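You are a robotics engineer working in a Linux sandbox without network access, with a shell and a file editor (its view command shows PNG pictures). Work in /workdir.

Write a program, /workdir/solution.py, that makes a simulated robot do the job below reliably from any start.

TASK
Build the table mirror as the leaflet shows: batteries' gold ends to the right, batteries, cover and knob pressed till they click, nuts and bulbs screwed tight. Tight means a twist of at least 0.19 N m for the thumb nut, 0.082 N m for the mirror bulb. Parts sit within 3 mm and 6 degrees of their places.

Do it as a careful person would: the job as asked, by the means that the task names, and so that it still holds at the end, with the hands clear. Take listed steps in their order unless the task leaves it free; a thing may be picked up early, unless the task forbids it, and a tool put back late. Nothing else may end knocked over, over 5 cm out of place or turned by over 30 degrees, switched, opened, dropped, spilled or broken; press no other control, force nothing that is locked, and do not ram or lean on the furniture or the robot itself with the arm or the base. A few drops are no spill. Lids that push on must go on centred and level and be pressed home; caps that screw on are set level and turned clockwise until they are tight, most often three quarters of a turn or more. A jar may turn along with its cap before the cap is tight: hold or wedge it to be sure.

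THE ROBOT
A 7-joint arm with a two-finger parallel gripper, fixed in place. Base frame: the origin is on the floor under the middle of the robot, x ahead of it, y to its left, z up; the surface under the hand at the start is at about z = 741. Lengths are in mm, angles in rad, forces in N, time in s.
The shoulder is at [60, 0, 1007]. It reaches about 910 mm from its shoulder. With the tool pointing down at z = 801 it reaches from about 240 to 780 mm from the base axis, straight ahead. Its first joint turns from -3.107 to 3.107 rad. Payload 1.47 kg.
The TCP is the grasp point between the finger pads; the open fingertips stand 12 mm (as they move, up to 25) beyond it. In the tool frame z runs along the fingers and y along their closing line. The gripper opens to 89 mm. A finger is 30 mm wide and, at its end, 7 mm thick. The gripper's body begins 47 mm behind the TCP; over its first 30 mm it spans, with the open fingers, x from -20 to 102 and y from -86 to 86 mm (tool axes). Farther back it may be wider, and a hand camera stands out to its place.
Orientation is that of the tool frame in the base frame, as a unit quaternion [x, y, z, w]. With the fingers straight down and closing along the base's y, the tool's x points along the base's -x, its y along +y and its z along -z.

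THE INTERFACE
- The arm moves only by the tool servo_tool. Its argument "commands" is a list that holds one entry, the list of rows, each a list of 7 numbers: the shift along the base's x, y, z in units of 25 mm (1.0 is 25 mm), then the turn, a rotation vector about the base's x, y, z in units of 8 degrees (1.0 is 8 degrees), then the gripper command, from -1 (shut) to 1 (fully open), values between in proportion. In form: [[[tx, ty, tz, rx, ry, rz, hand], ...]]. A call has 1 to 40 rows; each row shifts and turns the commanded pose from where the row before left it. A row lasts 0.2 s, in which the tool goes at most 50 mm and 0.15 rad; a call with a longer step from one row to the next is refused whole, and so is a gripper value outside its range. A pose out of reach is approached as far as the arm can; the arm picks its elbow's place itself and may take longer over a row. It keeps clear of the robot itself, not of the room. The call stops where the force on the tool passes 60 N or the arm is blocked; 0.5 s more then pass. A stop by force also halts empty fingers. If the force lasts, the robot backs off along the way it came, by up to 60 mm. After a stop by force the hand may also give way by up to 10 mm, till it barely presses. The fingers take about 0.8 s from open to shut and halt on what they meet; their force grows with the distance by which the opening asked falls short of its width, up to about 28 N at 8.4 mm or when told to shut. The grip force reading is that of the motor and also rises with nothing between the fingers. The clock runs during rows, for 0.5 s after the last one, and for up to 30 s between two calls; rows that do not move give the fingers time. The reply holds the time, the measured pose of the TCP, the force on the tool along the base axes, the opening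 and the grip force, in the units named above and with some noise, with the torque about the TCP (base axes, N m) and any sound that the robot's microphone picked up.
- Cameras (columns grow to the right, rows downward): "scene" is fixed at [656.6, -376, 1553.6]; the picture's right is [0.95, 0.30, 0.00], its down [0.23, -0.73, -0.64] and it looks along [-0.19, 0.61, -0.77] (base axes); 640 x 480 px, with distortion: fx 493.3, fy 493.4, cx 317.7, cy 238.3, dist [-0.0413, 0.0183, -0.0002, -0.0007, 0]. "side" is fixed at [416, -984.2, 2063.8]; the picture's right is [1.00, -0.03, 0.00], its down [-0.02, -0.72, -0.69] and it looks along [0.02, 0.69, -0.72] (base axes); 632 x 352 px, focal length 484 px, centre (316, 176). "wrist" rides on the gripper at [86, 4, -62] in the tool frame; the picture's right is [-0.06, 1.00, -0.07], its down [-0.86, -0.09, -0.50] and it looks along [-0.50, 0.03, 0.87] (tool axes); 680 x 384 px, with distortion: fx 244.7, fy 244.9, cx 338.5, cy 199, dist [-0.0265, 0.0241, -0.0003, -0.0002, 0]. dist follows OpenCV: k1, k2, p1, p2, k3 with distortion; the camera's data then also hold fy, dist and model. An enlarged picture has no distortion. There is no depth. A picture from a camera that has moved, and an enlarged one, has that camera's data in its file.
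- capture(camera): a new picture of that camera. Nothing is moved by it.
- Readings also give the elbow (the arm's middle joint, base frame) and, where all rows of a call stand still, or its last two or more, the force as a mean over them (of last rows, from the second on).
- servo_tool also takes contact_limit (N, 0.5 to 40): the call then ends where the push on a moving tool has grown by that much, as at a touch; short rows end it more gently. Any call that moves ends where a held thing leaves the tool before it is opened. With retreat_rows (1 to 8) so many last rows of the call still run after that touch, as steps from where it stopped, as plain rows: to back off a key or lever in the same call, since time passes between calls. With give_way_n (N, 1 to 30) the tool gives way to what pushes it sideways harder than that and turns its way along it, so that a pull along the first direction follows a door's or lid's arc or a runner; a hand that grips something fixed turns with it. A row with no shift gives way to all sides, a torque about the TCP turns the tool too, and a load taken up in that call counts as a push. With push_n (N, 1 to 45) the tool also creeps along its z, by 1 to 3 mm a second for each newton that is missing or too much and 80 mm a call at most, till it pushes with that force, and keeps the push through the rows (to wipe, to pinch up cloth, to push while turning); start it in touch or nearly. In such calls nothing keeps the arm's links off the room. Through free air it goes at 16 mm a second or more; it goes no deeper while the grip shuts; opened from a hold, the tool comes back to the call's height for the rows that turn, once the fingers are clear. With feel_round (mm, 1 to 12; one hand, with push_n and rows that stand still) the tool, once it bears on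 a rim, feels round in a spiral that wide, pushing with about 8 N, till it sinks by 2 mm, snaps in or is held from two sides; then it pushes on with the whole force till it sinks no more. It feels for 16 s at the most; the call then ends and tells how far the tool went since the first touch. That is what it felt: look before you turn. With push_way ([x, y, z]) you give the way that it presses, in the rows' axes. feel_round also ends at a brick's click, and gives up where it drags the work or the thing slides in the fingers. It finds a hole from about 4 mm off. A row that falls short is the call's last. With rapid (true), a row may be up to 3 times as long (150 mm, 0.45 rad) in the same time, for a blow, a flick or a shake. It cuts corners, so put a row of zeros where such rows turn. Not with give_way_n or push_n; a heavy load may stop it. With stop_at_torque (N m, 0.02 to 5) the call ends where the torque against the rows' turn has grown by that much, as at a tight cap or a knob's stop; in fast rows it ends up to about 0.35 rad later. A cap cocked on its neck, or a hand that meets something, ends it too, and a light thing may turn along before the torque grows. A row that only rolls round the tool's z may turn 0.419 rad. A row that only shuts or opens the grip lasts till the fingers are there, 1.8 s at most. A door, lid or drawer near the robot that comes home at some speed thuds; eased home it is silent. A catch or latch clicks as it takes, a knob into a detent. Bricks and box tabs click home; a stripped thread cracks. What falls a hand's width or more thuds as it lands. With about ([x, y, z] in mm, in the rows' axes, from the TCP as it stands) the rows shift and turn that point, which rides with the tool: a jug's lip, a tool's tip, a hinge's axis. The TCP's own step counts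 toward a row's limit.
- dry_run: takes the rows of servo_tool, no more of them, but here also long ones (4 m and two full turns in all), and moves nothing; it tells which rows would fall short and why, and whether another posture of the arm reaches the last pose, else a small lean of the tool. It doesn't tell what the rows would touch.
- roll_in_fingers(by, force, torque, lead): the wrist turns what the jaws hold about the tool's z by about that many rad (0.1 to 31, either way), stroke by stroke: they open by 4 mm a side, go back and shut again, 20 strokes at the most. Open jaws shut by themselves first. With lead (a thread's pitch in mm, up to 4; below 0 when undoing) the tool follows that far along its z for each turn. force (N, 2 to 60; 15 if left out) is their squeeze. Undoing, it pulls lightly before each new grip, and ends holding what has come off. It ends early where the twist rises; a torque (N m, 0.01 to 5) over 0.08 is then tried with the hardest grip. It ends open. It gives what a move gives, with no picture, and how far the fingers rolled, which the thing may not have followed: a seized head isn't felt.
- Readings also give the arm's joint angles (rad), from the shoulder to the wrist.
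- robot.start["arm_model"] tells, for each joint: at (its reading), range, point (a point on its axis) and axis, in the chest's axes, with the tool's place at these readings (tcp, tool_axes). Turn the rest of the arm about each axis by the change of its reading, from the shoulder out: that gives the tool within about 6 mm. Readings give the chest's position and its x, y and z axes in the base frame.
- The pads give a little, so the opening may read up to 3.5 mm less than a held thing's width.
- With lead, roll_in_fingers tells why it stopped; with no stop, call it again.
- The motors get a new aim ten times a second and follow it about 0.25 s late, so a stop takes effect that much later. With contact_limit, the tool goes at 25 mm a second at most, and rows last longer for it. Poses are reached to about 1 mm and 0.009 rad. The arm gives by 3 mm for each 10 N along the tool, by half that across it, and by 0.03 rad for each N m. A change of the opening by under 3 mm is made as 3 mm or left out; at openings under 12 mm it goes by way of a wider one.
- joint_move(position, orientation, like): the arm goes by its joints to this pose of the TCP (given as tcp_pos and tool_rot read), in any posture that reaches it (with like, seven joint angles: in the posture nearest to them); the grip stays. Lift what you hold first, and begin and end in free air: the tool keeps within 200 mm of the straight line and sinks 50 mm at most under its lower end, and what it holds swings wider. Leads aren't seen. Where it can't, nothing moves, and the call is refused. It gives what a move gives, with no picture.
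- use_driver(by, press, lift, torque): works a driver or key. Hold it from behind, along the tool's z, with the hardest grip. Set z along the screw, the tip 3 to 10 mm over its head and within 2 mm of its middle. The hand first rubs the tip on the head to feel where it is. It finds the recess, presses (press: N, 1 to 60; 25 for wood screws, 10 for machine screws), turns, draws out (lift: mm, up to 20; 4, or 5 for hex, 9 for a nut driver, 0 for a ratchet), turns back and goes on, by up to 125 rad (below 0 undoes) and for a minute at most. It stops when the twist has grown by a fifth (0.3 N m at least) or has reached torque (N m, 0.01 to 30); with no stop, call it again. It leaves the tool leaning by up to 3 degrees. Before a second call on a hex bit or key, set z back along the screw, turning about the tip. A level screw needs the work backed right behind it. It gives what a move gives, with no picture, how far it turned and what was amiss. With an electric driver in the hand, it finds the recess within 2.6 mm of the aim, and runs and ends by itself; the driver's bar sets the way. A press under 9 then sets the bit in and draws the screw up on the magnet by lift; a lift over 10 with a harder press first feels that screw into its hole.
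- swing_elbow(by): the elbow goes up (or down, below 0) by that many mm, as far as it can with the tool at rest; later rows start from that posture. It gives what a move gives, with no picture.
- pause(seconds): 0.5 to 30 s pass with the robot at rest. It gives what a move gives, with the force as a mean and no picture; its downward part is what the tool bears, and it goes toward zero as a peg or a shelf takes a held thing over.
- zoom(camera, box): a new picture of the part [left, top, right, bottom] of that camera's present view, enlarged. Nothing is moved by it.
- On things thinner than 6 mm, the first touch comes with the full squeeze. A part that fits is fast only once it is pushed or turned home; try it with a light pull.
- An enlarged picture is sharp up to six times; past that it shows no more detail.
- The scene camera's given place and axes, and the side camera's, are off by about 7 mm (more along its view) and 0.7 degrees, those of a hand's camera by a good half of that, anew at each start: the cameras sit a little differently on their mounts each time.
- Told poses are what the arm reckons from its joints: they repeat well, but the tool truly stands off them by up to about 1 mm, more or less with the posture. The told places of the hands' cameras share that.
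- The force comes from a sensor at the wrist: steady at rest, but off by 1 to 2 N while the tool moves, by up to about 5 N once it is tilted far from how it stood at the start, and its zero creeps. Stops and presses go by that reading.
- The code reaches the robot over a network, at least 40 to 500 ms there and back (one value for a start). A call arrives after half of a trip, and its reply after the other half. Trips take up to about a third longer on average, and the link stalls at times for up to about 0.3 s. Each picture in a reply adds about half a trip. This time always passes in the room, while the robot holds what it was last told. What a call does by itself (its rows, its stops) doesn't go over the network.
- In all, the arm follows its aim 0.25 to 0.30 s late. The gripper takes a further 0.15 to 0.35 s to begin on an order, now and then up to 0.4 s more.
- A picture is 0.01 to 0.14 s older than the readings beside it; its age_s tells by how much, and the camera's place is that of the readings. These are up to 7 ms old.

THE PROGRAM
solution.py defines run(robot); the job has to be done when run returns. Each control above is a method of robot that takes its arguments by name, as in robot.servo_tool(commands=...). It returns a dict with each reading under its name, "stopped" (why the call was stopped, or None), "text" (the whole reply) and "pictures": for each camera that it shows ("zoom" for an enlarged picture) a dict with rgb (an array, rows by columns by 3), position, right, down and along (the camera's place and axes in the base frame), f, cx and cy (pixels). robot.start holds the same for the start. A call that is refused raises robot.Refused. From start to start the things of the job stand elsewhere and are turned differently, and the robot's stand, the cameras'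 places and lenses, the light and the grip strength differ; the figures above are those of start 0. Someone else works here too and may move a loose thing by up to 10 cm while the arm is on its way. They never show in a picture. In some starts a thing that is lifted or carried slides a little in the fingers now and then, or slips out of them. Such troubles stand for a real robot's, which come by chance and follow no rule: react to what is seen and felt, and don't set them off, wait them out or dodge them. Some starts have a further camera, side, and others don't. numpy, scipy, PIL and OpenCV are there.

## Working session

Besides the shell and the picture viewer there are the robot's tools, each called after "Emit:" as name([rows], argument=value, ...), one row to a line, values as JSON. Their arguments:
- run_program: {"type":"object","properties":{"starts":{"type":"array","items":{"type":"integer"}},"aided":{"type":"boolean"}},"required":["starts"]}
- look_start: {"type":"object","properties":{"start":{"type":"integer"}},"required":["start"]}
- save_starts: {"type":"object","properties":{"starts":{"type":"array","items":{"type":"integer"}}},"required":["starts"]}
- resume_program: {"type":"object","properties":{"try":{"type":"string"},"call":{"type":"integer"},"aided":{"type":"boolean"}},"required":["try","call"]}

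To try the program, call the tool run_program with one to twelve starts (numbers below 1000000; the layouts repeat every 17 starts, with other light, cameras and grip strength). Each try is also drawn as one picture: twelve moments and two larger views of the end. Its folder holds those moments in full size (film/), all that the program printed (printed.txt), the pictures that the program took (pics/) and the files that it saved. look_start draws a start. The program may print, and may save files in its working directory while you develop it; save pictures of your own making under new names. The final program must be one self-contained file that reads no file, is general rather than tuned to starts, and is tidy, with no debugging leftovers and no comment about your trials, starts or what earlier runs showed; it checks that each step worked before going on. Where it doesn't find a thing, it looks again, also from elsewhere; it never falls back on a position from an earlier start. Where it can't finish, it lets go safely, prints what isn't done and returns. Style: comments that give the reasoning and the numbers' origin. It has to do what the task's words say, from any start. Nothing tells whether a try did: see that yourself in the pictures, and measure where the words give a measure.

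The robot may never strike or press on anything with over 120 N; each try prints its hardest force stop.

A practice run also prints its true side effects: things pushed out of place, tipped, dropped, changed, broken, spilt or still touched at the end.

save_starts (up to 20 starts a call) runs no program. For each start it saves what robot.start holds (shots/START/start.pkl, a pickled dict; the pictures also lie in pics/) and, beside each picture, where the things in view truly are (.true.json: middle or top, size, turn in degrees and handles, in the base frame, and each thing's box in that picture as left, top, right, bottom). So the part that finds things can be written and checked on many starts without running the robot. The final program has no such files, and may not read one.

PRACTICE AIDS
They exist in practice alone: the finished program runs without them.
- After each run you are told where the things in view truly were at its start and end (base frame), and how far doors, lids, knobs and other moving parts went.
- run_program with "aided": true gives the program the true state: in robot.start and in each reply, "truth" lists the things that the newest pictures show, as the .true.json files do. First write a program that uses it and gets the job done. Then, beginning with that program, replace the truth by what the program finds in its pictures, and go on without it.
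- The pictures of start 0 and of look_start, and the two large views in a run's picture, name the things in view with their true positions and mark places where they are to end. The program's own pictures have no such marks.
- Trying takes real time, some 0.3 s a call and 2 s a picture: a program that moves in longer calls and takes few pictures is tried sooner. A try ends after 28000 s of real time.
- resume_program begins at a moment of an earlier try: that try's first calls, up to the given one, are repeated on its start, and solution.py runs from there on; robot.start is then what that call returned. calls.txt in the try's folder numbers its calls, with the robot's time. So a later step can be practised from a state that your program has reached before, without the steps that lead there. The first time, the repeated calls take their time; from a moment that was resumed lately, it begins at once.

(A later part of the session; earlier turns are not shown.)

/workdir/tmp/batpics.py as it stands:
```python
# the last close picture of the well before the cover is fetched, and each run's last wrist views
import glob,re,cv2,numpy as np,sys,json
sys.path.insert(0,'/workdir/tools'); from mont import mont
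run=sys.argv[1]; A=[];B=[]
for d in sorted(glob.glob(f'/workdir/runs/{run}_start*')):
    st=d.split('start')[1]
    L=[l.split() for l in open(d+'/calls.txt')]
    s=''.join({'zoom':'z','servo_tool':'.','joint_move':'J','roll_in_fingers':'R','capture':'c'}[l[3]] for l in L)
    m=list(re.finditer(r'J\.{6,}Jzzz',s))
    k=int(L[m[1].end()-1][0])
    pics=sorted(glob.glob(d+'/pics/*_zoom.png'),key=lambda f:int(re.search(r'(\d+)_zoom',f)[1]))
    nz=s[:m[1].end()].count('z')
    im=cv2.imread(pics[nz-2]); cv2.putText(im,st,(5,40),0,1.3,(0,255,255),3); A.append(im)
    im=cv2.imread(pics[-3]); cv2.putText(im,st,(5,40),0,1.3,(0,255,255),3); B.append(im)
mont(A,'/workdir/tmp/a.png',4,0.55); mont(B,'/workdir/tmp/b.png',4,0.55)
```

Emit:
run_program(starts=[508,509,510,511,512,513,514,515,516,517,518,519])

```text
start 508: the program ran to its end; ended at 1818 s after 1023 calls; force stops 0; side effects: none; picture: runs/043_start508/film.png
truly, at the start (base frame, mm): table mirror base middle [519.0, -51.0, 826.0], turned -97.0 degrees; grooved pillar middle [358.0, 289.0, 801.0], turned -82.0 degrees; grooved pillar middle [394.0, 211.0, 801.0], turned -84.0 degrees; mirror pane middle [449.0, 256.0, 799.0], turned 100.0 degrees; light bar middle [319.0, 235.0, 762.0], turned -74.0 degrees; brush cup middle [451.0, -495.0, 766.0], turned -90.0 degrees; battery middle [471.0, -313.0, 747.0], turned 91.0 degrees; battery middle [409.0, -326.0, 747.0], turned -138.0 degrees; battery cover middle [452.0, -415.0, 747.0], turned -158.0 degrees; thumb nut middle [511.0, -292.0, 747.0], turned 63.0 degrees; thumb nut middle [517.0, -353.0, 747.0], turned 167.0 degrees; mirror bulb middle [508.0, -327.0, 753.0], turned -77.0 degrees; mirror bulb middle [563.0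, -361.0, 772.0], turned 167.0 degrees; mirror bulb middle [574.0, -471.0, 754.0], turned -88.0 degrees; dimmer knob middle [502.0, -478.0, 748.0], turned -13.0 degrees; mirror frame tray middle [373.0, 243.0, 748.0], turned -80.0 degrees
truly, at the end (base frame, mm): table mirror base middle [518.0, -50.0, 826.0], turned -97.0 degrees; grooved pillar middle [549.0, -147.0, 826.0], turned 83.0 degrees; grooved pillar middle [571.0, 37.0, 826.0], turned -97.0 degrees; mirror pane middle [560.0, -55.0, 828.0], turned 83.0 degrees; light bar middle [560.0, -55.0, 900.0], turned -97.0 degrees; brush cup middle [499.0, 32.0, 791.0], turned 31.0 degrees; battery middle [507.0, -49.0, 754.0], turned -97.0 degrees; battery middle [481.0, -46.0, 754.0], turned -97.0 degrees; battery cover middle [494.0, -47.0, 772.0], turned -97.0 degrees; thumb nut middle [571.0, 38.0, 908.0], turned 1.0 degrees; thumb nut middle [548.0, -148.0, 908.0], turned 49.0 degrees; mirror bulb middle [560.0, -55.0, 932.0], turned 155.0 degrees; mirror bulb middle [565.0, -7.0, 932.0], turned -111.0 degrees; mirror bulb middle [554.0, -104.0, 932.0], turned -139.0 degrees; dimmer knob middle [481.0, -126.0, 773.0], turned 96.0 degrees
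The table mirror is built. Twists borne, in N m: nut 0.28, nut 0.27, bulb 0.42, bulb 0.17, bulb 0.15.

start 509: the program ran to its end; ended at 1843 s after 1100 calls; force stops 0; side effects: none; picture: runs/043_start509/film.png
truly, at the start (base frame, mm): table mirror base middle [509.0, 398.0, 842.0], turned -126.0 degrees; grooved pillar middle [214.0, 627.0, 816.0], turned -23.0 degrees; grooved pillar middle [277.0, 525.0, 816.0], turned -36.0 degrees; mirror pane middle [281.0, 635.0, 813.0], turned 131.0 degrees; light bar middle [179.0, 542.0, 774.0], turned 129.0 degrees; brush cup middle [774.0, 148.0, 779.0], turned -116.0 degrees; battery middle [610.0, 227.0, 762.0], turned 146.0 degrees; battery middle [585.0, 189.0, 758.0], turned 70.0 degrees; battery cover middle [682.0, 137.0, 758.0], turned 44.0 degrees; thumb nut middle [602.0, 286.0, 758.0], turned 114.0 degrees; thumb nut middle [722.0, 181.0, 758.0], turned 41.0 degrees; mirror bulb middle [668.0, 313.0, 785.0], turned -174.0 degrees; mirror bulb middle [730.0, 271.0, 785.0], turned 120.0 degrees; mirror bulb middle [756.0, 198.0, 767.0], turned -126.0 degrees; dimmer knob middle [701.0, 221.0, 760.0], turned -99.0 degrees
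truly, at the end (base frame, mm): table mirror base middle [483.0, 379.0, 842.0], turned -125.0 degrees; grooved pillar middle [462.0, 274.0, 841.0], turned 55.0 degrees; grooved pillar middle [575.0, 434.0, 841.0], turned -125.0 degrees; mirror pane middle [519.0, 354.0, 843.0], turned 55.0 degrees; light bar middle [519.0, 354.0, 920.0], turned 55.0 degrees; brush cup middle [508.0, 465.0, 804.0], turned -160.0 degrees; battery middle [473.0, 386.0, 765.0], turned -125.0 degrees; battery middle [451.0, 402.0, 765.0], turned -125.0 degrees; battery cover middle [462.0, 394.0, 784.0], turned 55.0 degrees; thumb nut middle [576.0, 435.0, 929.0], turned -137.0 degrees; thumb nut middle [461.0, 273.0, 929.0], turned 58.0 degrees; mirror bulb middle [549.0, 396.0, 954.0], turned 158.0 degrees; mirror bulb middle [519.0, 354.0, 954.0], turned 141.0 degrees; mirror bulb middle [489.0, 312.0, 954.0], turned 118.0 degrees; dimmer knob middle [410.0, 328.0, 786.0], turned -19.0 degrees
The table mirror is built. Twists borne, in N m: nut 0.28, nut 0.28, bulb 0.23, bulb 0.21, bulb 0.48.

start 510: the program ran to its end; ended at 1970 s after 992 calls; force stops 0; side effects: none; picture: runs/043_start510/film.png
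truly, at the start (base frame, mm): table mirror base middle [430.0, 304.0, 832.0], turned -53.0 degrees; grooved pillar middle [130.0, 511.0, 807.0], turned -56.0 degrees; grooved pillar middle [181.0, 430.0, 807.0], turned -35.0 degrees; mirror pane middle [206.0, 534.0, 804.0], turned 133.0 degrees; light bar middle [110.0, 436.0, 767.0], turned 125.0 degrees; brush cup middle [643.0, -76.0, 772.0], turned 48.0 degrees; battery middle [539.0, 30.0, 756.0], turned 138.0 degrees; battery middle [506.0, -12.0, 752.0], turned 51.0 degrees; battery cover middle [576.0, -31.0, 752.0], turned -140.0 degrees; thumb nut middle [558.0, 80.0, 752.0], turned 104.0 degrees; thumb nut middle [600.0, 47.0, 752.0], turned -142.0 degrees; mirror bulb middle [605.0, 103.0, 778.0], turned 74.0 degrees; mirror bulb middle [674.0, 115.0, 754.0], turned -145.0 degrees; mirror bulb middle [710.0, 8.0, 778.0], turned 150.0 degrees; dimmer knob middle [697.0, -45.0, 754.0], turned 176.0 degrees; bulb and battery tray middle [610.0, 3.0, 750.0], turned -42.0 degrees
truly, at the end (base frame, mm): table mirror base middle [431.0, 305.0, 832.0], turned -53.0 degrees; grooved pillar middle [520.0, 255.0, 832.0], turned 127.0 degrees; grooved pillar middle [408.0, 404.0, 832.0], turned -53.0 degrees; mirror pane middle [464.0, 330.0, 834.0], turned 127.0 degrees; light bar middle [464.0, 329.0, 907.0], turned 127.0 degrees; brush cup middle [359.0, 352.0, 796.0], turned 162.0 degrees; battery middle [422.0, 298.0, 760.0], turned -53.0 degrees; battery middle [401.0, 282.0, 759.0], turned -53.0 degrees; battery cover middle [411.0, 290.0, 777.0], turned -53.0 degrees; thumb nut middle [407.0, 405.0, 915.0], turned 141.0 degrees; thumb nut middle [521.0, 254.0, 915.0], turned -163.0 degrees;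 mirror bulb middle [435.0, 369.0, 938.0], turned -133.0 degrees; mirror bulb middle [493.0, 290.0, 938.0], turned 12.0 degrees; mirror bulb middle [464.0, 329.0, 938.0], turned -60.0 degrees; dimmer knob middle [456.0, 223.0, 779.0], turned -61.0 degrees; table mirror leaflet middle [788.0, 339.0, 874.0], turned -54.0 degrees
The table mirror is built. Twists borne, in N m: nut 0.26, nut 0.38, bulb 0.46, bulb 0.28, bulb 0.45.

start 511: the program ran to its end; ended at 1804 s after 1016 calls; force stops 0; side effects: none; picture: runs/043_start511/film.png
truly, at the start (base frame, mm): table mirror base middle [448.0, 400.0, 845.0], turned -40.0 degrees; grooved pillar middle [90.0, 646.0, 817.0], turned -54.0 degrees; grooved pillar middle [236.0, 575.0, 817.0], turned -57.0 degrees; mirror pane middle [207.0, 666.0, 814.0], turned 143.0 degrees; light bar middle [105.0, 549.0, 771.0], turned 133.0 degrees; brush cup middle [741.0, 73.0, 777.0], turned -11.0 degrees; battery middle [620.0, 307.0, 755.0], turned -126.0 degrees; battery middle [578.0, 162.0, 755.0], turned -96.0 degrees; battery cover middle [645.0, 145.0, 755.0], turned -87.0 degrees; thumb nut middle [751.0, 206.0, 755.0], turned -66.0 degrees; thumb nut middle [690.0, 220.0, 755.0], turned -180.0 degrees; mirror bulb middle [660.0, 302.0, 784.0], turned 90.0 degrees; mirror bulb middle [730.0, 262.0, 784.0], turned -144.0 degrees; mirror bulb middle [809.0, 167.0, 762.0], turned -52.0 degrees; dimmer knob middle [617.0, 233.0, 756.0], turned -47.0 degrees
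truly, at the end (base frame, mm): table mirror base middle [447.0, 399.0, 845.0], turned -40.0 degrees; grooved pillar middle [559.0, 368.0, 845.0], turned 140.0 degrees; grooved pillar middle [396.0, 504.0, 845.0], turned -39.0 degrees; mirror pane middle [478.0, 437.0, 847.0], turned -40.0 degrees; light bar middle [478.0, 436.0, 931.0], turned 140.0 degrees; brush cup middle [356.0, 434.0, 805.0], turned 174.0 degrees; battery middle [439.0, 389.0, 762.0], turned -39.0 degrees; battery middle [419.0, 366.0, 762.0], turned -40.0 degrees; battery cover middle [429.0, 378.0, 783.0], turned -40.0 degrees; thumb nut middle [561.0, 367.0, 940.0], turned -59.0 degrees; thumb nut middle [394.0, 505.0, 940.0], turned 169.0 degrees; mirror bulb middle [435.0, 472.0, 967.0], turned -10.0 degrees; mirror bulb middle [478.0, 436.0, 967.0], turned 81.0 degrees; mirror bulb middle [521.0, 400.0, 967.0], turned -121.0 degrees; dimmer knob middle [497.0, 316.0, 785.0], turned 140.0 degrees; bulb and battery tray middle [689.0, 192.0, 752.0], turned -30.0 degrees
The table mirror is built. Twists borne, in N m: nut 0.27, nut 0.36, bulb 0.47, bulb 0.25, bulb 0.33.

start 512: the program ran to its end; ended at 1639 s after 912 calls; force stops 0; side effects: none; picture: runs/043_start512/film.png
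truly, at the start (base frame, mm): table mirror base middle [530.0, 241.0, 829.0], turned -53.0 degrees; grooved pillar middle [295.0, 495.0, 804.0], turned -55.0 degrees; grooved pillar middle [344.0, 395.0, 804.0], turned -41.0 degrees; mirror pane middle [384.0, 487.0, 800.0], turned 125.0 degrees; light bar middle [267.0, 418.0, 762.0], turned 115.0 degrees; brush cup middle [692.0, -158.0, 767.0], turned -74.0 degrees; battery middle [624.0, 8.0, 750.0], turned 121.0 degrees; battery middle [676.0, -10.0, 746.0], turned 142.0 degrees; battery cover middle [659.0, -87.0, 746.0], turned 77.0 degrees; thumb nut middle [646.0, 48.0, 746.0], turned 175.0 degrees; thumb nut middle [726.0, -66.0, 746.0], turned 155.0 degrees; mirror bulb middle [683.0, 18.0, 753.0], turned -103.0 degrees; mirror bulb middle [750.0, -2.0, 773.0], turned 30.0 degrees; mirror bulb middle [815.0, -103.0, 770.0], turned -24.0 degrees; dimmer knob middle [760.0, -95.0, 748.0], turned 9.0 degrees; mirror frame tray middle [318.0, 441.0, 748.0], turned -55.0 degrees
truly, at the end (base frame, mm): table mirror base middle [530.0, 241.0, 829.0], turned -54.0 degrees; grooved pillar middle [623.0, 189.0, 829.0], turned 126.0 degrees; grooved pillar middle [508.0, 346.0, 829.0], turned -54.0 degrees; mirror pane middle [565.0, 267.0, 831.0], turned 126.0 degrees; light bar middle [565.0, 267.0, 908.0], turned 126.0 degrees; brush cup middle [457.0, 291.0, 792.0], turned 57.0 degrees; battery middle [521.0, 234.0, 753.0], turned -54.0 degrees; battery middle [499.0, 218.0, 753.0], turned -54.0 degrees; battery cover middle [510.0, 226.0, 772.0], turned 126.0 degrees; thumb nut middle [507.0, 347.0, 916.0], turned 66.0 degrees; thumb nut middle [624.0, 188.0, 916.0], turned 78.0 degrees; mirror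 bulb middle [596.0, 226.0, 941.0], turned 10.0 degrees; mirror bulb middle [535.0, 308.0, 941.0], turned 151.0 degrees; mirror bulb middle [565.0, 267.0, 941.0], turned 131.0 degrees; dimmer knob middle [556.0, 156.0, 774.0], turned -158.0 degrees; table mirror leaflet middle [888.0, 228.0, 867.0], turned -62.0 degrees
The table mirror is built. Twists borne, in N m: nut 0.27, nut 0.26, bulb 0.23, bulb 0.32, bulb 0.32.

start 513: the program ran to its end; ended at 1761 s after 968 calls; force stops 0; side effects: none; picture: runs/043_start513/film.png
truly, at the start (base frame, mm): table mirror base middle [424.0, -83.0, 841.0], turned -108.0 degrees; grooved pillar middle [504.0, 281.0, 815.0], turned -106.0 degrees; grooved pillar middle [448.0, 152.0, 815.0], turned -91.0 degrees; mirror pane middle [553.0, 183.0, 811.0], turned 74.0 degrees; light bar middle [395.0, 219.0, 771.0], turned 80.0 degrees; brush cup middle [259.0, -470.0, 776.0], turned 85.0 degrees; battery middle [311.0, -303.0, 755.0], turned -26.0 degrees; battery middle [267.0, -292.0, 759.0], turned 76.0 degrees; battery cover middle [260.0, -391.0, 755.0], turned 2.0 degrees; thumb nut middle [374.0, -277.0, 755.0], turned -118.0 degrees; thumb nut middle [369.0, -359.0, 755.0], turned 98.0 degrees; mirror bulb middle [417.0, -329.0, 782.0], turned 171.0 degrees; mirror bulb middle [399.0, -404.0, 782.0], turned -12.0 degrees; mirror bulb middle [380.0, -479.0, 782.0], turned 32.0 degrees; dimmer knob middle [332.0, -461.0, 756.0], turned 154.0 degrees; table mirror leaflet middle [637.0, -337.0, 875.0], turned -90.0 degrees
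truly, at the end (base frame, mm): table mirror base middle [425.0, -85.0, 841.0], turned -111.0 degrees; grooved pillar middle [431.0, -196.0, 841.0], turned 69.0 degrees; grooved pillar middle [505.0, -7.0, 841.0], turned -111.0 degrees; mirror pane middle [468.0, -102.0, 843.0], turned 69.0 degrees; light bar middle [468.0, -101.0, 924.0], turned 68.0 degrees; brush cup middle [428.0, 8.0, 803.0], turned -115.0 degrees; battery middle [387.0, -70.0, 763.0], turned -111.0 degrees; battery middle [414.0, -80.0, 763.0], turned -112.0 degrees; battery cover middle [400.0, -75.0, 782.0], turned 69.0 degrees; thumb nut middle [505.0, -5.0, 932.0], turned -17.0 degrees; thumb nut middle [430.0, -198.0, 932.0], turned 12.0 degrees; mirror bulb middle [488.0, -51.0, 958.0], turned -173.0 degrees; mirror bulb middle [468.0, -101.0, 958.0], turned 13.0 degrees; mirror bulb middle [448.0, -151.0, 958.0], turned 50.0 degrees; dimmer knob middle [365.0, -156.0, 783.0], turned -83.0 degrees; bulb and battery tray middle [323.0, -386.0, 753.0], turned -104.0 degrees
The table mirror is built. Twists borne, in N m: nut 0.30, nut 0.29, bulb 0.23, bulb 0.15, bulb 0.26.

start 514: the program ran to its end; ended at 1846 s after 1004 calls; force stops 0; side effects: none; picture: runs/043_start514/film.png
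truly, at the start (base frame, mm): table mirror base middle [453.0, 282.0, 837.0], turned -67.0 degrees; grooved pillar middle [203.0, 588.0, 809.0], turned -64.0 degrees; grooved pillar middle [291.0, 459.0, 809.0], turned -49.0 degrees; mirror pane middle [327.0, 575.0, 806.0], turned 125.0 degrees; light bar middle [198.0, 497.0, 763.0], turned 129.0 degrees; brush cup middle [612.0, -128.0, 769.0], turned -50.0 degrees; battery middle [544.0, 39.0, 751.0], turned -54.0 degrees; battery middle [647.0, 28.0, 747.0], turned -73.0 degrees; battery cover middle [551.0, -42.0, 747.0], turned 22.0 degrees; thumb nut middle [558.0, 103.0, 747.0], turned 154.0 degrees; thumb nut middle [685.0, -41.0, 747.0], turned 88.0 degrees; mirror bulb middle [598.0, 140.0, 772.0], turned -77.0 degrees; mirror bulb middle [731.0, 100.0, 748.0], turned 30.0 degrees; mirror bulb middle [741.0, -67.0, 754.0], turned 120.0 degrees; dimmer knob middle [663.0, -90.0, 748.0], turned -3.0 degrees; mirror frame tray middle [255.0, 525.0, 748.0], turned -55.0 degrees
truly, at the end (base frame, mm): table mirror base middle [453.0, 282.0, 837.0], turned -67.0 degrees; grooved pillar middle [538.0, 204.0, 837.0], turned 113.0 degrees; grooved pillar middle [454.0, 397.0, 837.0], turned -67.0 degrees; mirror pane middle [497.0, 300.0, 839.0], turned -66.0 degrees; light bar middle [496.0, 300.0, 922.0], turned 113.0 degrees; brush cup middle [388.0, 353.0, 797.0], turned 118.0 degrees; battery middle [441.0, 277.0, 755.0], turned -66.0 degrees; battery middle [413.0, 265.0, 754.0], turned -66.0 degrees; battery cover middle [427.0, 271.0, 775.0], turned -67.0 degrees; thumb nut middle [453.0, 399.0, 931.0], turned -150.0 degrees; thumb nut middle [538.0, 202.0, 931.0], turned -22.0 degrees; mirror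 bulb middle [474.0, 352.0, 958.0], turned -126.0 degrees; mirror bulb middle [496.0, 300.0, 958.0], turned 108.0 degrees; mirror bulb middle [518.0, 249.0, 958.0], turned 97.0 degrees; dimmer knob middle [459.0, 185.0, 777.0], turned 62.0 degrees; bulb and battery tray middle [618.0, -6.0, 745.0], turned -54.0 degrees
The table mirror is built. Twists borne, in N m: nut 0.28, nut 0.28, bulb 0.34, bulb 0.32, bulb 0.35.

start 515: the program ran to its end; ended at 1851 s after 1061 calls; force stops 0; side effects: none; picture: runs/043_start515/film.png
truly, at the start (base frame, mm): table mirror base middle [327.0, 448.0, 836.0], turned -19.0 degrees; grooved pillar middle [-16.0, 638.0, 810.0], turned -36.0 degrees; grooved pillar middle [73.0, 585.0, 810.0], turned -38.0 degrees; mirror pane middle [79.0, 682.0, 807.0], turned 146.0 degrees; light bar middle [-4.0, 559.0, 767.0], turned 155.0 degrees; brush cup middle [616.0, 142.0, 772.0], turned 13.0 degrees; battery middle [479.0, 243.0, 755.0], turned 152.0 degrees; battery middle [453.0, 195.0, 751.0], turned -133.0 degrees; battery cover middle [542.0, 178.0, 751.0], turned 25.0 degrees; thumb nut middle [625.0, 239.0, 751.0], turned -129.0 degrees; thumb nut middle [571.0, 249.0, 751.0], turned 36.0 degrees; mirror bulb middle [495.0, 360.0, 758.0], turned -31.0 degrees; mirror bulb middle [596.0, 302.0, 778.0], turned 162.0 degrees; mirror bulb middle [710.0, 274.0, 775.0], turned 104.0 degrees; dimmer knob middle [498.0, 297.0, 753.0], turned -65.0 degrees
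truly, at the end (base frame, mm): table mirror base middle [328.0, 439.0, 836.0], turned -24.0 degrees; grooved pillar middle [438.0, 439.0, 836.0], turned 155.0 degrees; grooved pillar middle [256.0, 520.0, 836.0], turned -25.0 degrees; mirror pane middle [345.0, 480.0, 838.0], turned -24.0 degrees; light bar middle [347.0, 480.0, 917.0], turned 156.0 degrees; brush cup middle [236.0, 447.0, 798.0], turned 159.0 degrees; battery middle [323.0, 428.0, 758.0], turned -25.0 degrees; battery middle [311.0, 402.0, 758.0], turned -24.0 degrees; battery cover middle [317.0, 415.0, 778.0], turned 156.0 degrees; thumb nut middle [439.0, 438.0, 926.0], turned 171.0 degrees; thumb nut middle [254.0, 522.0, 926.0], turned -36.0 degrees; mirror bulb middle [395.0, 458.0, 951.0], turned -161.0 degrees; mirror bulb middle [299.0, 502.0, 951.0], turned -131.0 degrees; mirror bulb middle [347.0, 480.0, 951.0], turned 168.0 degrees; dimmer knob middle [394.0, 376.0, 779.0], turned 113.0 degrees; table mirror leaflet middle [588.0, 539.0, 872.0], turned -39.0 degrees
The table mirror is built. Twists borne, in N m: nut 0.40, nut 0.31, bulb 0.30, bulb 0.51, bulb 0.24.

start 516: the program ran to its end; ended at 1852 s after 999 calls; force stops 0; side effects: none; picture: runs/043_start516/film.png
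truly, at the start (base frame, mm): table mirror base middle [417.0, 290.0, 838.0], turned -43.0 degrees; grooved pillar middle [116.0, 506.0, 810.0], turned -35.0 degrees; grooved pillar middle [168.0, 412.0, 810.0], turned -55.0 degrees; mirror pane middle [195.0, 522.0, 807.0], turned 137.0 degrees; light bar middle [90.0, 401.0, 765.0], turned -50.0 degrees; brush cup middle [666.0, -34.0, 771.0], turned -60.0 degrees; battery middle [534.0, 141.0, 749.0], turned 47.0 degrees; battery middle [539.0, 72.0, 749.0], turned 68.0 degrees; battery cover middle [604.0, 32.0, 749.0], turned 149.0 degrees; thumb nut middle [581.0, 123.0, 749.0], turned 148.0 degrees; thumb nut middle [659.0, 128.0, 749.0], turned -68.0 degrees; mirror bulb middle [608.0, 220.0, 774.0], turned 137.0 degrees; mirror bulb middle [711.0, 84.0, 756.0], turned 48.0 degrees; mirror bulb middle [794.0, 139.0, 750.0], turned -140.0 degrees; dimmer knob middle [723.0, 11.0, 751.0], turned 87.0 degrees; mirror frame tray middle [135.0, 459.0, 751.0], turned -43.0 degrees
truly, at the end (base frame, mm): table mirror base middle [417.0, 291.0, 838.0], turned -43.0 degrees; grooved pillar middle [525.0, 254.0, 838.0], turned 137.0 degrees; grooved pillar middle [373.0, 396.0, 838.0], turned -43.0 degrees; mirror pane middle [449.0, 325.0, 840.0], turned 137.0 degrees; light bar middle [449.0, 325.0, 921.0], turned -43.0 degrees; brush cup middle [330.0, 329.0, 798.0], turned 44.0 degrees; battery middle [408.0, 281.0, 756.0], turned -43.0 degrees; battery middle [388.0, 260.0, 756.0], turned -42.0 degrees; battery cover middle [398.0, 270.0, 777.0], turned 137.0 degrees; thumb nut middle [371.0, 396.0, 930.0], turned -115.0 degrees; thumb nut middle [526.0, 253.0, 930.0], turned -46.0 degrees; mirror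 bulb middle [409.0, 363.0, 957.0], turned -126.0 degrees; mirror bulb middle [449.0, 325.0, 957.0], turned 159.0 degrees; mirror bulb middle [489.0, 287.0, 957.0], turned 86.0 degrees; dimmer knob middle [461.0, 206.0, 778.0], turned -97.0 degrees; bulb and battery tray middle [650.0, 77.0, 747.0], turned -43.0 degrees
The table mirror is built. Twists borne, in N m: nut 0.28, nut 0.27, bulb 0.44, bulb 0.34, bulb 0.18.

start 517: the program ran to its end; ended at 1832 s after 968 calls; force stops 0; side effects: none; picture: runs/043_start517/film.png
truly, at the start (base frame, mm): table mirror base middle [441.0, 287.0, 839.0], turned -126.0 degrees; grooved pillar middle [106.0, 571.0, 812.0], turned -30.0 degrees; grooved pillar middle [232.0, 507.0, 812.0], turned -46.0 degrees; mirror pane middle [208.0, 597.0, 809.0], turned 139.0 degrees; light bar middle [104.0, 493.0, 769.0], turned -39.0 degrees; brush cup middle [687.0, 28.0, 774.0], turned -116.0 degrees; battery middle [503.0, 165.0, 753.0], turned 37.0 degrees; battery middle [619.0, -16.0, 753.0], turned -140.0 degrees; battery cover middle [556.0, 34.0, 753.0], turned -120.0 degrees; thumb nut middle [566.0, 162.0, 753.0], turned 21.0 degrees; thumb nut middle [578.0, 94.0, 753.0], turned 74.0 degrees; mirror bulb middle [629.0, 56.0, 759.0], turned -75.0 degrees; mirror bulb middle [648.0, 134.0, 780.0], turned -145.0 degrees; mirror bulb middle [713.0, 107.0, 777.0], turned -36.0 degrees; dimmer knob middle [634.0, 21.0, 755.0], turned -62.0 degrees; mirror frame tray middle [152.0, 534.0, 754.0], turned -41.0 degrees
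truly, at the end (base frame, mm): table mirror base middle [440.0, 287.0, 839.0], turned -126.0 degrees; grooved pillar middle [417.0, 180.0, 839.0], turned 54.0 degrees; grooved pillar middle [536.0, 342.0, 839.0], turned -126.0 degrees; mirror pane middle [476.0, 261.0, 841.0], turned 54.0 degrees; light bar middle [477.0, 261.0, 920.0], turned -126.0 degrees; brush cup middle [467.0, 376.0, 800.0], turned -38.0 degrees; battery middle [430.0, 294.0, 760.0], turned -126.0 degrees; battery middle [407.0, 311.0, 760.0], turned -126.0 degrees; battery cover middle [419.0, 303.0, 780.0], turned -126.0 degrees; thumb nut middle [537.0, 343.0, 929.0], turned 41.0 degrees; thumb nut middle [416.0, 178.0, 929.0], turned 3.0 degrees; mirror bulb middle [445.0, 218.0, 954.0], turned -11.0 degrees; mirror bulb middle [508.0, 304.0, 954.0], turned -161.0 degrees; mirror bulb middle [477.0, 261.0, 954.0], turned -57.0 degrees; dimmer knob middle [364.0, 235.0, 781.0], turned -22.0 degrees
The table mirror is built. Twists borne, in N m: nut 0.28, nut 0.28, bulb 0.19, bulb 0.35, bulb 0.35.

start 518: the program ran to its end; ended at 2019 s after 1066 calls; force stops 0; side effects: none; picture: runs/043_start518/film.png
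truly, at the start (base frame, mm): table mirror base middle [405.0, 416.0, 843.0], turned -24.0 degrees; grooved pillar middle [125.0, 609.0, 818.0], turned -56.0 degrees; grooved pillar middle [184.0, 560.0, 818.0], turned -29.0 degrees; mirror pane middle [193.0, 637.0, 814.0], turned 149.0 degrees; light bar middle [123.0, 521.0, 776.0], turned 144.0 degrees; brush cup middle [641.0, 83.0, 781.0], turned 42.0 degrees; battery middle [583.0, 241.0, 761.0], turned 59.0 degrees; battery middle [640.0, 257.0, 761.0], turned -169.0 degrees; battery cover middle [610.0, 155.0, 761.0], turned -152.0 degrees; thumb nut middle [626.0, 311.0, 761.0], turned 23.0 degrees; thumb nut middle [666.0, 201.0, 761.0], turned 96.0 degrees; mirror bulb middle [633.0, 371.0, 762.0], turned 152.0 degrees; mirror bulb middle [726.0, 318.0, 762.0], turned 59.0 degrees; mirror bulb middle [777.0, 138.0, 769.0], turned -124.0 degrees; dimmer knob middle [727.0, 126.0, 762.0], turned -93.0 degrees; mirror frame tray middle [152.0, 568.0, 762.0], turned -31.0 degrees
truly, at the end (base frame, mm): table mirror base middle [404.0, 417.0, 843.0], turned -24.0 degrees; grooved pillar middle [509.0, 417.0, 843.0], turned 156.0 degrees; grooved pillar middle [334.0, 495.0, 843.0], turned -24.0 degrees; mirror pane middle [422.0, 456.0, 845.0], turned 156.0 degrees; light bar middle [422.0, 456.0, 920.0], turned 156.0 degrees; brush cup middle [316.0, 424.0, 806.0], turned -170.0 degrees; battery middle [399.0, 406.0, 768.0], turned -23.0 degrees; battery middle [388.0, 381.0, 769.0], turned -24.0 degrees; battery cover middle [394.0, 394.0, 787.0], turned -24.0 degrees; thumb nut middle [332.0, 495.0, 929.0], turned -14.0 degrees; thumb nut middle [511.0, 417.0, 929.0], turned 86.0 degrees; mirror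 bulb middle [376.0, 477.0, 953.0], turned 21.0 degrees; mirror bulb middle [422.0, 456.0, 953.0], turned -157.0 degrees; mirror bulb middle [468.0, 435.0, 953.0], turned -83.0 degrees; dimmer knob middle [468.0, 356.0, 788.0], turned 129.0 degrees; table mirror leaflet middle [708.0, 520.0, 882.0], turned -37.0 degrees
The table mirror is built. Twists borne, in N m: nut 0.28, nut 0.28, bulb 0.20, bulb 0.38, bulb 0.41.

start 519: the program ran to its end; ended at 1599 s after 870 calls; force stops 0; side effects: none; picture: runs/043_start519/film.png
truly, at the start (base frame, mm): table mirror base middle [483.0, -35.0, 843.0], turned -101.0 degrees; grooved pillar middle [426.0, 320.0, 816.0], turned -84.0 degrees; grooved pillar middle [409.0, 202.0, 816.0], turned -85.0 degrees; mirror pane middle [491.0, 279.0, 813.0], turned 99.0 degrees; light bar middle [350.0, 252.0, 772.0], turned 99.0 degrees; brush cup middle [362.0, -432.0, 778.0], turned 28.0 degrees; battery middle [420.0, -267.0, 756.0], turned 12.0 degrees; battery middle [374.0, -264.0, 760.0], turned 87.0 degrees; battery cover middle [395.0, -352.0, 756.0], turned 130.0 degrees; thumb nut middle [459.0, -235.0, 756.0], turned 46.0 degrees; thumb nut middle [460.0, -436.0, 756.0], turned -176.0 degrees; mirror bulb middle [528.0, -272.0, 784.0], turned -72.0 degrees; mirror bulb middle [525.0, -349.0, 784.0], turned 100.0 degrees; mirror bulb middle [521.0, -427.0, 784.0], turned -125.0 degrees; dimmer knob middle [453.0, -317.0, 758.0], turned 165.0 degrees; bulb and battery tray middle [447.0, -346.0, 754.0], turned -93.0 degrees
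truly, at the end (base frame, mm): table mirror base middle [483.0, -35.0, 843.0], turned -101.0 degrees; grooved pillar middle [509.0, -144.0, 843.0], turned 79.0 degrees; grooved pillar middle [548.0, 56.0, 843.0], turned -101.0 degrees; mirror pane middle [529.0, -44.0, 845.0], turned 79.0 degrees; light bar middle [529.0, -44.0, 926.0], turned 79.0 degrees; brush cup middle [470.0, 57.0, 805.0], turned 164.0 degrees; battery middle [471.0, -33.0, 764.0], turned -100.0 degrees; battery middle [443.0, -27.0, 764.0], turned -101.0 degrees; battery cover middle [457.0, -30.0, 784.0], turned 79.0 degrees; thumb nut middle [548.0, 58.0, 934.0], turned -36.0 degrees; thumb nut middle [509.0, -146.0, 934.0], turned 124.0 degrees; mirror bulb middle [539.0, 9.0, 960.0], turned -104.0 degrees; mirror bulb middle [529.0, -44.0, 960.0], turned 75.0 degrees; mirror bulb middle [518.0, -97.0, 960.0], turned -157.0 degrees; dimmer knob middle [436.0, -116.0, 785.0], turned -96.0 degrees; bulb and battery tray middle [447.0, -346.0, 754.0], turned -93.0 degrees
The table mirror is built. Twists borne, in N m: nut 0.27, nut 0.28, bulb 0.25, bulb 0.26, bulb 0.34.
```

```bash
cd /workdir && cat > tmp/end043.txt <<'EOF'
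508 519 -51 -97|518 -50 826 -97|549 -147 826 83|571 37 826 -97|560 -55 828 83|560 -55 900 -97|499 32 791|507 -49 754 -97|481 -46 754 -97|494 -47 772 -97|571 38 908|548 -148 908|560 -55 932|565 -7 932|554 -104 932|481 -126 773
509 509 398 -126|483 379 842 -125|462 274 841 55|575 434 841 -125|519 354 843 55|519 354 920 55|508 465 804|473 386 765 -125|451 402 765 -125|462 394 784 55|576 435 929|461 273 929|549 396 954|519 354 954|489 312 954|410 328 786
510 430 304 -53|431 305 832 -53|520 255 832 127|408 404 832 -53|464 330 834 127|464 329 907 127|359 352 796|422 298 760 -53|401 282 759 -53|411 290 777 -53|407 405 915|521 254 915|435 369 938|493 290 938|464 329 938|456 223 779
511 448 400 -40|447 399 845 -40|559 368 845 140|396 504 845 -39|478 437 847 -40|478 436 931 140|356 434 805|439 389 762 -39|419 366 762 -40|429 378 783 -40|561 367 940|394 505 940|435 472 967|478 436 967|521 400 967|497 316 785
512 530 241 -53|530 241 829 -54|623 189 829 126|508 346 829 -54|565 267 831 126|565 267 908 126|457 291 792|521 234 753 -54|499 218 753 -54|510 226 772 126|507 347 916|624 188 916|596 226 941|535 308 941|565 267 941|556 156 774
513 424 -83 -108|425 -85 841 -111|431 -196 841 69|505 -7 841 -111|468 -102 843 69|468 -101 924 68|428 8 803|387 -70 763 -111|414 -80 763 -112|400 -75 782 69|505 -5 932|430 -198 932|488 -51 958|468 -101 958|448 -151 958|365 -156 783
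514 453 282 -67|453 282 837 -67|538 204 837 113|454 397 837 -67|497 300 839 -66|496 300 922 113|388 353 797|441 277 755 -66|413 265 754 -66|427 271 775 -67|453 399 931|538 202 931|474 352 958|496 300 958|518 249 958|459 185 777
515 327 448 -19|328 439 836 -24|438 439 836 155|256 520 836 -25|345 480 838 -24|347 480 917 156|236 447 798|323 428 758 -25|311 402 758 -24|317 415 778 156|439 438 926|254 522 926|395 458 951|299 502 951|347 480 951|394 376 779
516 417 290 -43|417 291 838 -43|525 254 838 137|373 396 838 -43|449 325 840 137|449 325 921 -43|330 329 798|408 281 756 -43|388 260 756 -42|398 270 777 137|371 396 930|526 253 930|409 363 957|449 325 957|489 287 957|461 206 778
517 441 287 -126|440 287 839 -126|417 180 839 54|536 342 839 -126|476 261 841 54|477 261 920 -126|467 376 800|430 294 760 -126|407 311 760 -126|419 303 780 -126|537 343 929|416 178 929|445 218 954|508 304 954|477 261 954|364 235 781
518 405 416 -24|404 417 843 -24|509 417 843 156|334 495 843 -24|422 456 845 156|422 456 920 156|316 424 806|399 406 768 -23|388 381 769 -24|394 394 787 -24|332 495 929|511 417 929|376 477 953|422 456 953|468 435 953|468 356 788
519 483 -35 -101|483 -35 843 -101|509 -144 843 79|548 56 843 -101|529 -44 845 79|529 -44 926 79|470 57 805|471 -33 764 -100|443 -27 764 -101|457 -30 784 79|548 58 934|509 -146 934|539 9 960|529 -44 960|518 -97 960|436 -116 785
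EOF
python3 tools/endcheck.py tmp/end043.txt; echo ---; python3 tools/batpics.py 043; echo ---; cmp solution.py tmp/solution_043.py && echo same; ls -la tmp/a.png tmp/b.png
```

```text
508 size 0.937 worst 1.5 mm (right pillar) worst height 1.0 worst turn 0 | base moved 1 mm 0 deg
509 size 0.991 worst 1.9 mm (cup) worst height 1.6 worst turn 0 | base moved 32 mm 1 deg
510 size 0.941 worst 2.0 mm (cup) worst height 1.5 worst turn 0 | base moved 1 mm 0 deg
511 size 1.079 worst 1.7 mm (pane) worst height 1.0 worst turn 1 | base moved 1 mm 0 deg
512 size 0.987 worst 1.6 mm (right nut) worst height 0.8 worst turn 0 | base moved 0 mm 1 deg
513 size 1.031 worst 1.5 mm (left bulb) worst height 1.1 worst turn 1 | base moved 2 mm 3 deg
514 size 1.068 worst 1.6 mm (left nut) worst height 1.0 worst turn 1 | base moved 0 mm 0 deg
515 size 1.015 worst 1.5 mm (left bulb) worst height 0.7 worst turn 1 | base moved 9 mm 5 deg
516 size 1.054 worst 1.5 mm (left nut) worst height 1.3 worst turn 1 | base moved 1 mm 0 deg
517 size 1.020 worst 1.9 mm (cup) worst height 1.6 worst turn 0 | base moved 1 mm 0 deg
518 size 0.973 worst 1.4 mm (cup) worst height 1.3 worst turn 1 | base moved 1 mm 0 deg
519 size 1.035 worst 1.6 mm (middle bulb) worst height 1.0 worst turn 1 | base moved 0 mm 0 deg
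---
---
same
-rw-r--r-- 1 agent agent  389924 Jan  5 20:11 tmp/a.png
-rw-r--r-- 1 agent agent 1517677 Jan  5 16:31 tmp/b.png
python3.13: can't open file '/workdir/tools/batpics.py': [Errno 2] No such file or directory
```

```bash
cd /workdir && ls; ls -lt tools | head -30; find . -name '*batpic*' 2>/dev/null | head; ls -dt */ | head; ls -dt tries/* runs/* 2>/dev/null | head -20
```

```text
dev
pics
runs
shots
solution.py
src
start0
tmp
tools
total 164
-rw-r--r-- 1 agent agent  868 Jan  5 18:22 light.py
-rw-r--r-- 1 agent agent  547 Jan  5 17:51 pp.py
-rw-r--r-- 1 agent agent 2861 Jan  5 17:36 replay.py
-rw-r--r-- 1 agent agent  374 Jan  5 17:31 rec_head.py
-rw-r--r-- 1 agent agent 1209 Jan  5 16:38 endcheck.py
-rw-r--r-- 1 agent agent  473 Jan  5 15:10 names.py
-rw-r--r-- 1 agent agent  744 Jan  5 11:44 tw.py
-rw-r--r-- 1 agent agent 1357 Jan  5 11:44 inh_replay.py
-rw-r--r-- 1 agent agent 1682 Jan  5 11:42 inh_all.py
-rw-r--r-- 1 agent agent 1185 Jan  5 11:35 inh_collect.py
-rw-r--r-- 1 agent agent 8349 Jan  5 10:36 mock.py
-rw-r--r-- 1 agent agent  823 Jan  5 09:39 nuts.py
-rw-r--r-- 1 agent agent 1323 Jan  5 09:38 panex.py
-rw-r--r-- 1 agent agent 1052 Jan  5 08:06 yaw.py
-rw-r--r-- 1 agent agent 1081 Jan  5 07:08 shares.py
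-rw-r--r-- 1 agent agent  415 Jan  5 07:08 low.py
-rw-r--r-- 1 agent agent 1330 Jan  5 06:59 tight.py
-rw-r--r-- 1 agent agent  945 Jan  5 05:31 res.py
-rw-r--r-- 1 agent agent 1322 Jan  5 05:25 lay2.py
-rw-r--r-- 1 agent agent 2402 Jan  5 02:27 det.py
-rw-r--r-- 1 agent agent 1413 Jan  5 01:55 lay.py
-rw-r--r-- 1 agent agent  596 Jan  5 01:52 errs.py
-rw-r--r-- 1 agent agent  996 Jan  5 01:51 fr.py
-rw-r--r-- 1 agent agent 1387 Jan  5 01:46 plan.py
-rw-r--r-- 1 agent agent  913 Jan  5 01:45 sm.py
-rw-r--r-- 1 agent agent  586 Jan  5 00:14 ed.py
-rw-r--r-- 1 agent agent  667 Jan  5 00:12 state.py
-rw-r--r-- 1 agent agent 1885 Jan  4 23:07 dev.py
-rw-r--r-- 1 agent agent 1430 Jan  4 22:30 vf.py
./tmp/batpics.py
tmp/
runs/
dev/
src/
tools/
shots/
pics/
start0/
runs/043_start518
runs/043_start517
runs/043_start510
runs/043_start509
runs/043_start515
runs/043_start516
runs/043_start508
runs/043_start514
runs/043_start511
runs/043_start513
runs/043_start512
runs/043_start519
runs/042_start501
runs/042_start507
runs/042_start506
runs/041_start505
runs/040_start501
runs/039_start500
runs/039_start501
runs/039_start505
```

```bash
cd /workdir && cat tools/endcheck.py; grep -n "^def \|^class \|^    def " solution.py | head -200
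```

```text
"""endcheck.py file: true end places against the seats (the size factor is the one free number)"""
exec(open('/workdir/tools/dev.py').read())
K='pillar pillar pane bar cup battery battery cover nut nut bulb bulb bulb knob'.split()
for l in open(sys.argv[1]):
    head,base,*P=[np.array(p.split(),float) for p in l.split('|')]
    T=frame(Z,level(np.radians(base[3])),base[:3]); Q=put(inverse(T),[p[:3] for p in P])
    want=[(s,put(shift(s.at)@s.axes,SHAPES[s.kind].middle)-95.7*Z) for s in SEATS]
    M=[min((w for w in want if w[0].kind==k),key=lambda w:np.linalg.norm(w[1]-q)) for k,q in zip(K,Q)]
    assert len({m[0].name for m in M})==14
    W=np.array([m[1] for m in M]); s=(W*Q).sum()/(W*W).sum(); d=np.linalg.norm(Q-s*W,axis=1)
    ang=[]
    for (seat,_),p in zip(M,P):
        if len(p)==4:
            a=p[3]-base[3]-180*(seat.name=='right pillar'); per=360 if seat.kind in('pillar','battery') else 180
            ang.append(abs((a+per/2)%per-per/2))
    print(int(head[0]),'size %.3f'%s,'worst %.1f mm (%s)'%(d.max(),M[d.argmax()][0].name),'worst height %.1f'%abs((Q-s*W)[:,2]).max(),'worst turn %d'%max(ang),'| base moved %.0f mm %d deg'%(np.hypot(*(base[:2]-head[1:3])),abs(base[3]-head[3])))
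30:def unit(v):
35:def wrap(angle):
39:def heading(v):
43:def level(angle):
48:def pose(axes=np.eye(3), at=(0, 0, 0)):
54:def shift(by):
58:def raised(T, by):
62:def turn(rotvec):
66:def frame(z, x, at=(0, 0, 0)):
73:def inverse(T):
77:def put(T, points):
81:def turn_between(A, B):
86:def angle_between(a, b):
90:def gap(A, B):
94:class Solids:
97:    def __init__(self, poses=(), halves=(), rounds=()):
103:    def box(xs, ys, zs):
108:    def cylinder(radius, zs, at=(0, 0)):
111:    def __add__(self, other):
114:    def __getitem__(self, which):
117:    def placed(self, T, scale=1.0):
122:    def near(self, point, reach):
125:    def _local(self, points):
128:    def distances(self, points):
135:    def distance(self, points):
139:    def hide(self, eye, points, grow):
153:    def skin(self, step):
166:class Hull:
169:    def __init__(self, solids):
175:    def clearance(self, T, obstacles, enough):
189:def above(value, limit, width):
194:def likeness(rgb, colour):
224:class Lens:
227:    def __init__(self, told_seat):
233:def camera_pose(picture):
238:class View:
241:    def __init__(self, picture, lens, width):
249:    def tool(self):
253:    def T(self):
257:    def eye(self):
260:    def project(self, points):
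264:    def holds(self, uv, margin=1):
267:    def on_plane(self, uv, height):
273:    def colours(self, uv):
278:    def hand(self):
282:class Shape:
290:    def __init__(self):
295:    def skin(self):
299:    def middle(self):
303:    def radius(self):
306:    def line(self, a, b, first, second, colour, mark=False):
309:    def block(self, xs, ys, zs, colour=None, corner=0.0, solid=True):
323:    def patch(self, xs, ys, z, colour):
329:    def hole(self, radius, z, at=(0, 0)):
332:    def lathe(self, profile, colour, at=(0, 0), smooth=False, solid=True):
346:    def edges(self, eye, step):
382:class Thing:
385:    def __init__(self, kind, T, scale):
392:    def at(self, *point):
397:    def middle(self):
401:    def top(self):
405:    def lying(self):
408:    def skin(self):
411:    def solids(self):
414:    def moved(self, T):
418:def all_solids(things):
422:class Edges:
425:    def __init__(self, thing, view, reach, others):
450:    def _search(self, tangent, colours, reach):
467:    def compare(self, thing, spread, swell=0.0):
479:def fit(thing, views, reach, slide, tilt, others=Solids(), about=None, resize=0.0, reseat=False):
497:    def seen_from(k):
551:def base_shape():
573:def turned_shape(profile, colour, bore=0.0, smooth=False):
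581:def battery_shape():
592:def cover_shape():
600:def pillar_shape():
613:def pane_shape(end_marks=()):
625:def bar_shape():
636:def tray_shape():
646:def rack_shape():
660:def leaflet_shape(height=297):
684:def symmetries(kind):
690:def fingertip(width):
695:def hand_solids(width, with_camera=True):
712:def hand_hull(width):
723:class Setback(Exception):
727:class Chain:
730:    def __init__(self, start):
738:    def forward(self, joints):
749:    def solve(self, goals):
771:    def ease(self, goals):
775:def line(A, B, step, angle=0.1):
783:class Arm:
786:    def __init__(self, robot):
793:    def tool(self):
797:    def width(self):
801:    def force(self):
805:    def twist(self):
809:    def call(self, control, **arguments):
819:    def follow(self, poses, rest=0, **options):
833:    def move(self, poses, rest=0):
839:    def settle(self):
849:    def glide(self, goal, step=15.0, rest=0):
852:    def feel(self, by, limit, step=2.0):
860:    def feel_down(self, height, limit, step=2.0):
863:    def bear_down(self, push, poses=(), **options):
868:    def roll(self, by, pitch, torque):
874:    def jaws(self, opening):
878:    def swing(self, goal):
890:    def look(self, points=None, margin=10.0):
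919:def rests(kind, scale):
926:def fit_resting(bench, thing, views, reach, height=3.0, resize=0.0):
935:class Layers:
938:    def __init__(self, views, centre, radius, cell):
950:    def _lay(self, pictures, height):
960:    def _mean(seen):
963:    def colours(self, colour):
973:    def edges(self, height):
982:    def probes(self, points, table):
991:def guesses(bench, kind, layers):
1025:def find(bench, kind, count, layers, resize=0.0, least=SEEN):
1027:    def new(thing):
1046:class Bench:
1049:    def __init__(self, robot):
1057:    def scale(self):
1060:    def of_kind(self, *kinds):
1063:    def loose(self, near, *kinds):
1068:    def on_base(self):
1073:    def missing(self):
1076:    def forget(self, thing):
1081:    def obstacles(self, *left_out):
1085:    def hulls(self, width):
1092:    def outward(self, point):
1095:    def within_reach(self, T):
1104:    def forearm_room(self, joints, obstacles):
1109:    def climb(self, start, height):
1114:    def travel(self, goal):
1145:    def viewpoint(self, point, distance, camera_side, aside=0.0, lean=0.0):
1151:    def stereo(self, thing):
1172:    def look_down_on(self, point, distance, aside, lean):
1211:def grasps(thing):
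1224:def backed(T, by):
1229:def stand_off(T, rise):
1234:def tilts_of(poses):
1238:def best_stance(bench, poses, width, obstacles, rise, limit=np.inf, gaps=(6, 3.5, 2)):
1270:def suits_mounting(kind, grasp):
1277:def plan_move(bench, thing, choices, rise, to_mount=False, left_out=(), limit=np.inf):
1306:def overview(bench, azimuth, radius=620):
1313:def balance_white(lens, colours):
1321:def find_base(bench):
1336:def calibrate(bench, base):
1362:def touch(bench, spot, sides, doubt):
1378:def scan(bench, point):
1388:def search(bench, kinds):
1404:def survey_tray(bench, tray):
1422:def survey(bench):
1447:def inspect(bench, thing):
1469:def track_base(bench, focus):
1473:    def refit(T, views, reach):
1500:def come_over(bench, T, height):
1509:def check_held(bench):
1515:def lift(bench, by):
1525:def take(bench, thing, plan, views):
1559:def look_in_hand(bench):
1584:def let_go(bench, opening):
1592:def rise_over(bench, thing):
1599:def set_down(bench, goal, opening):
1614:def free_spots(bench, thing):
1635:def parking_poses(bench, thing, rest):
1645:def plan_lay_out(bench, thing, left_out=()):
1667:def lay_out(bench, thing, views):
1675:def draw_out(bench, thing):
1692:def make_room(bench, thing):
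1702:def put_back(bench):
1718:def recover(bench):
1764:def place_of(bench, seat):
1768:def draw_base_nearer(bench):
1773:    def ease(by):
1803:def offset(bench, seat, thing):
1815:def fetch(bench, seat):
1843:def bring(bench, seat, plan):
1867:def lower(bench, seat, goal):
1874:    def left():
1902:def centre_pane(bench):
1914:def press(bench, seat, thing):
1931:def screwing_grip(thing, camera_side):
1937:def holding_down(arm, thread):
1955:def slow_stroke(arm, thread):
1962:def tighten(arm, thing):
1979:def on_its_thread(bench, seat, thing):
1987:def screw(bench, seat, thing):
2009:def straddle(bench, thing):
2018:def check_seat(bench, seat, thing):
2026:    def sits():
2041:def mount(bench, seat):
2067:def insist(bench, tries, step, *arguments):
2078:def prepare(bench):
2083:def run(robot):
```

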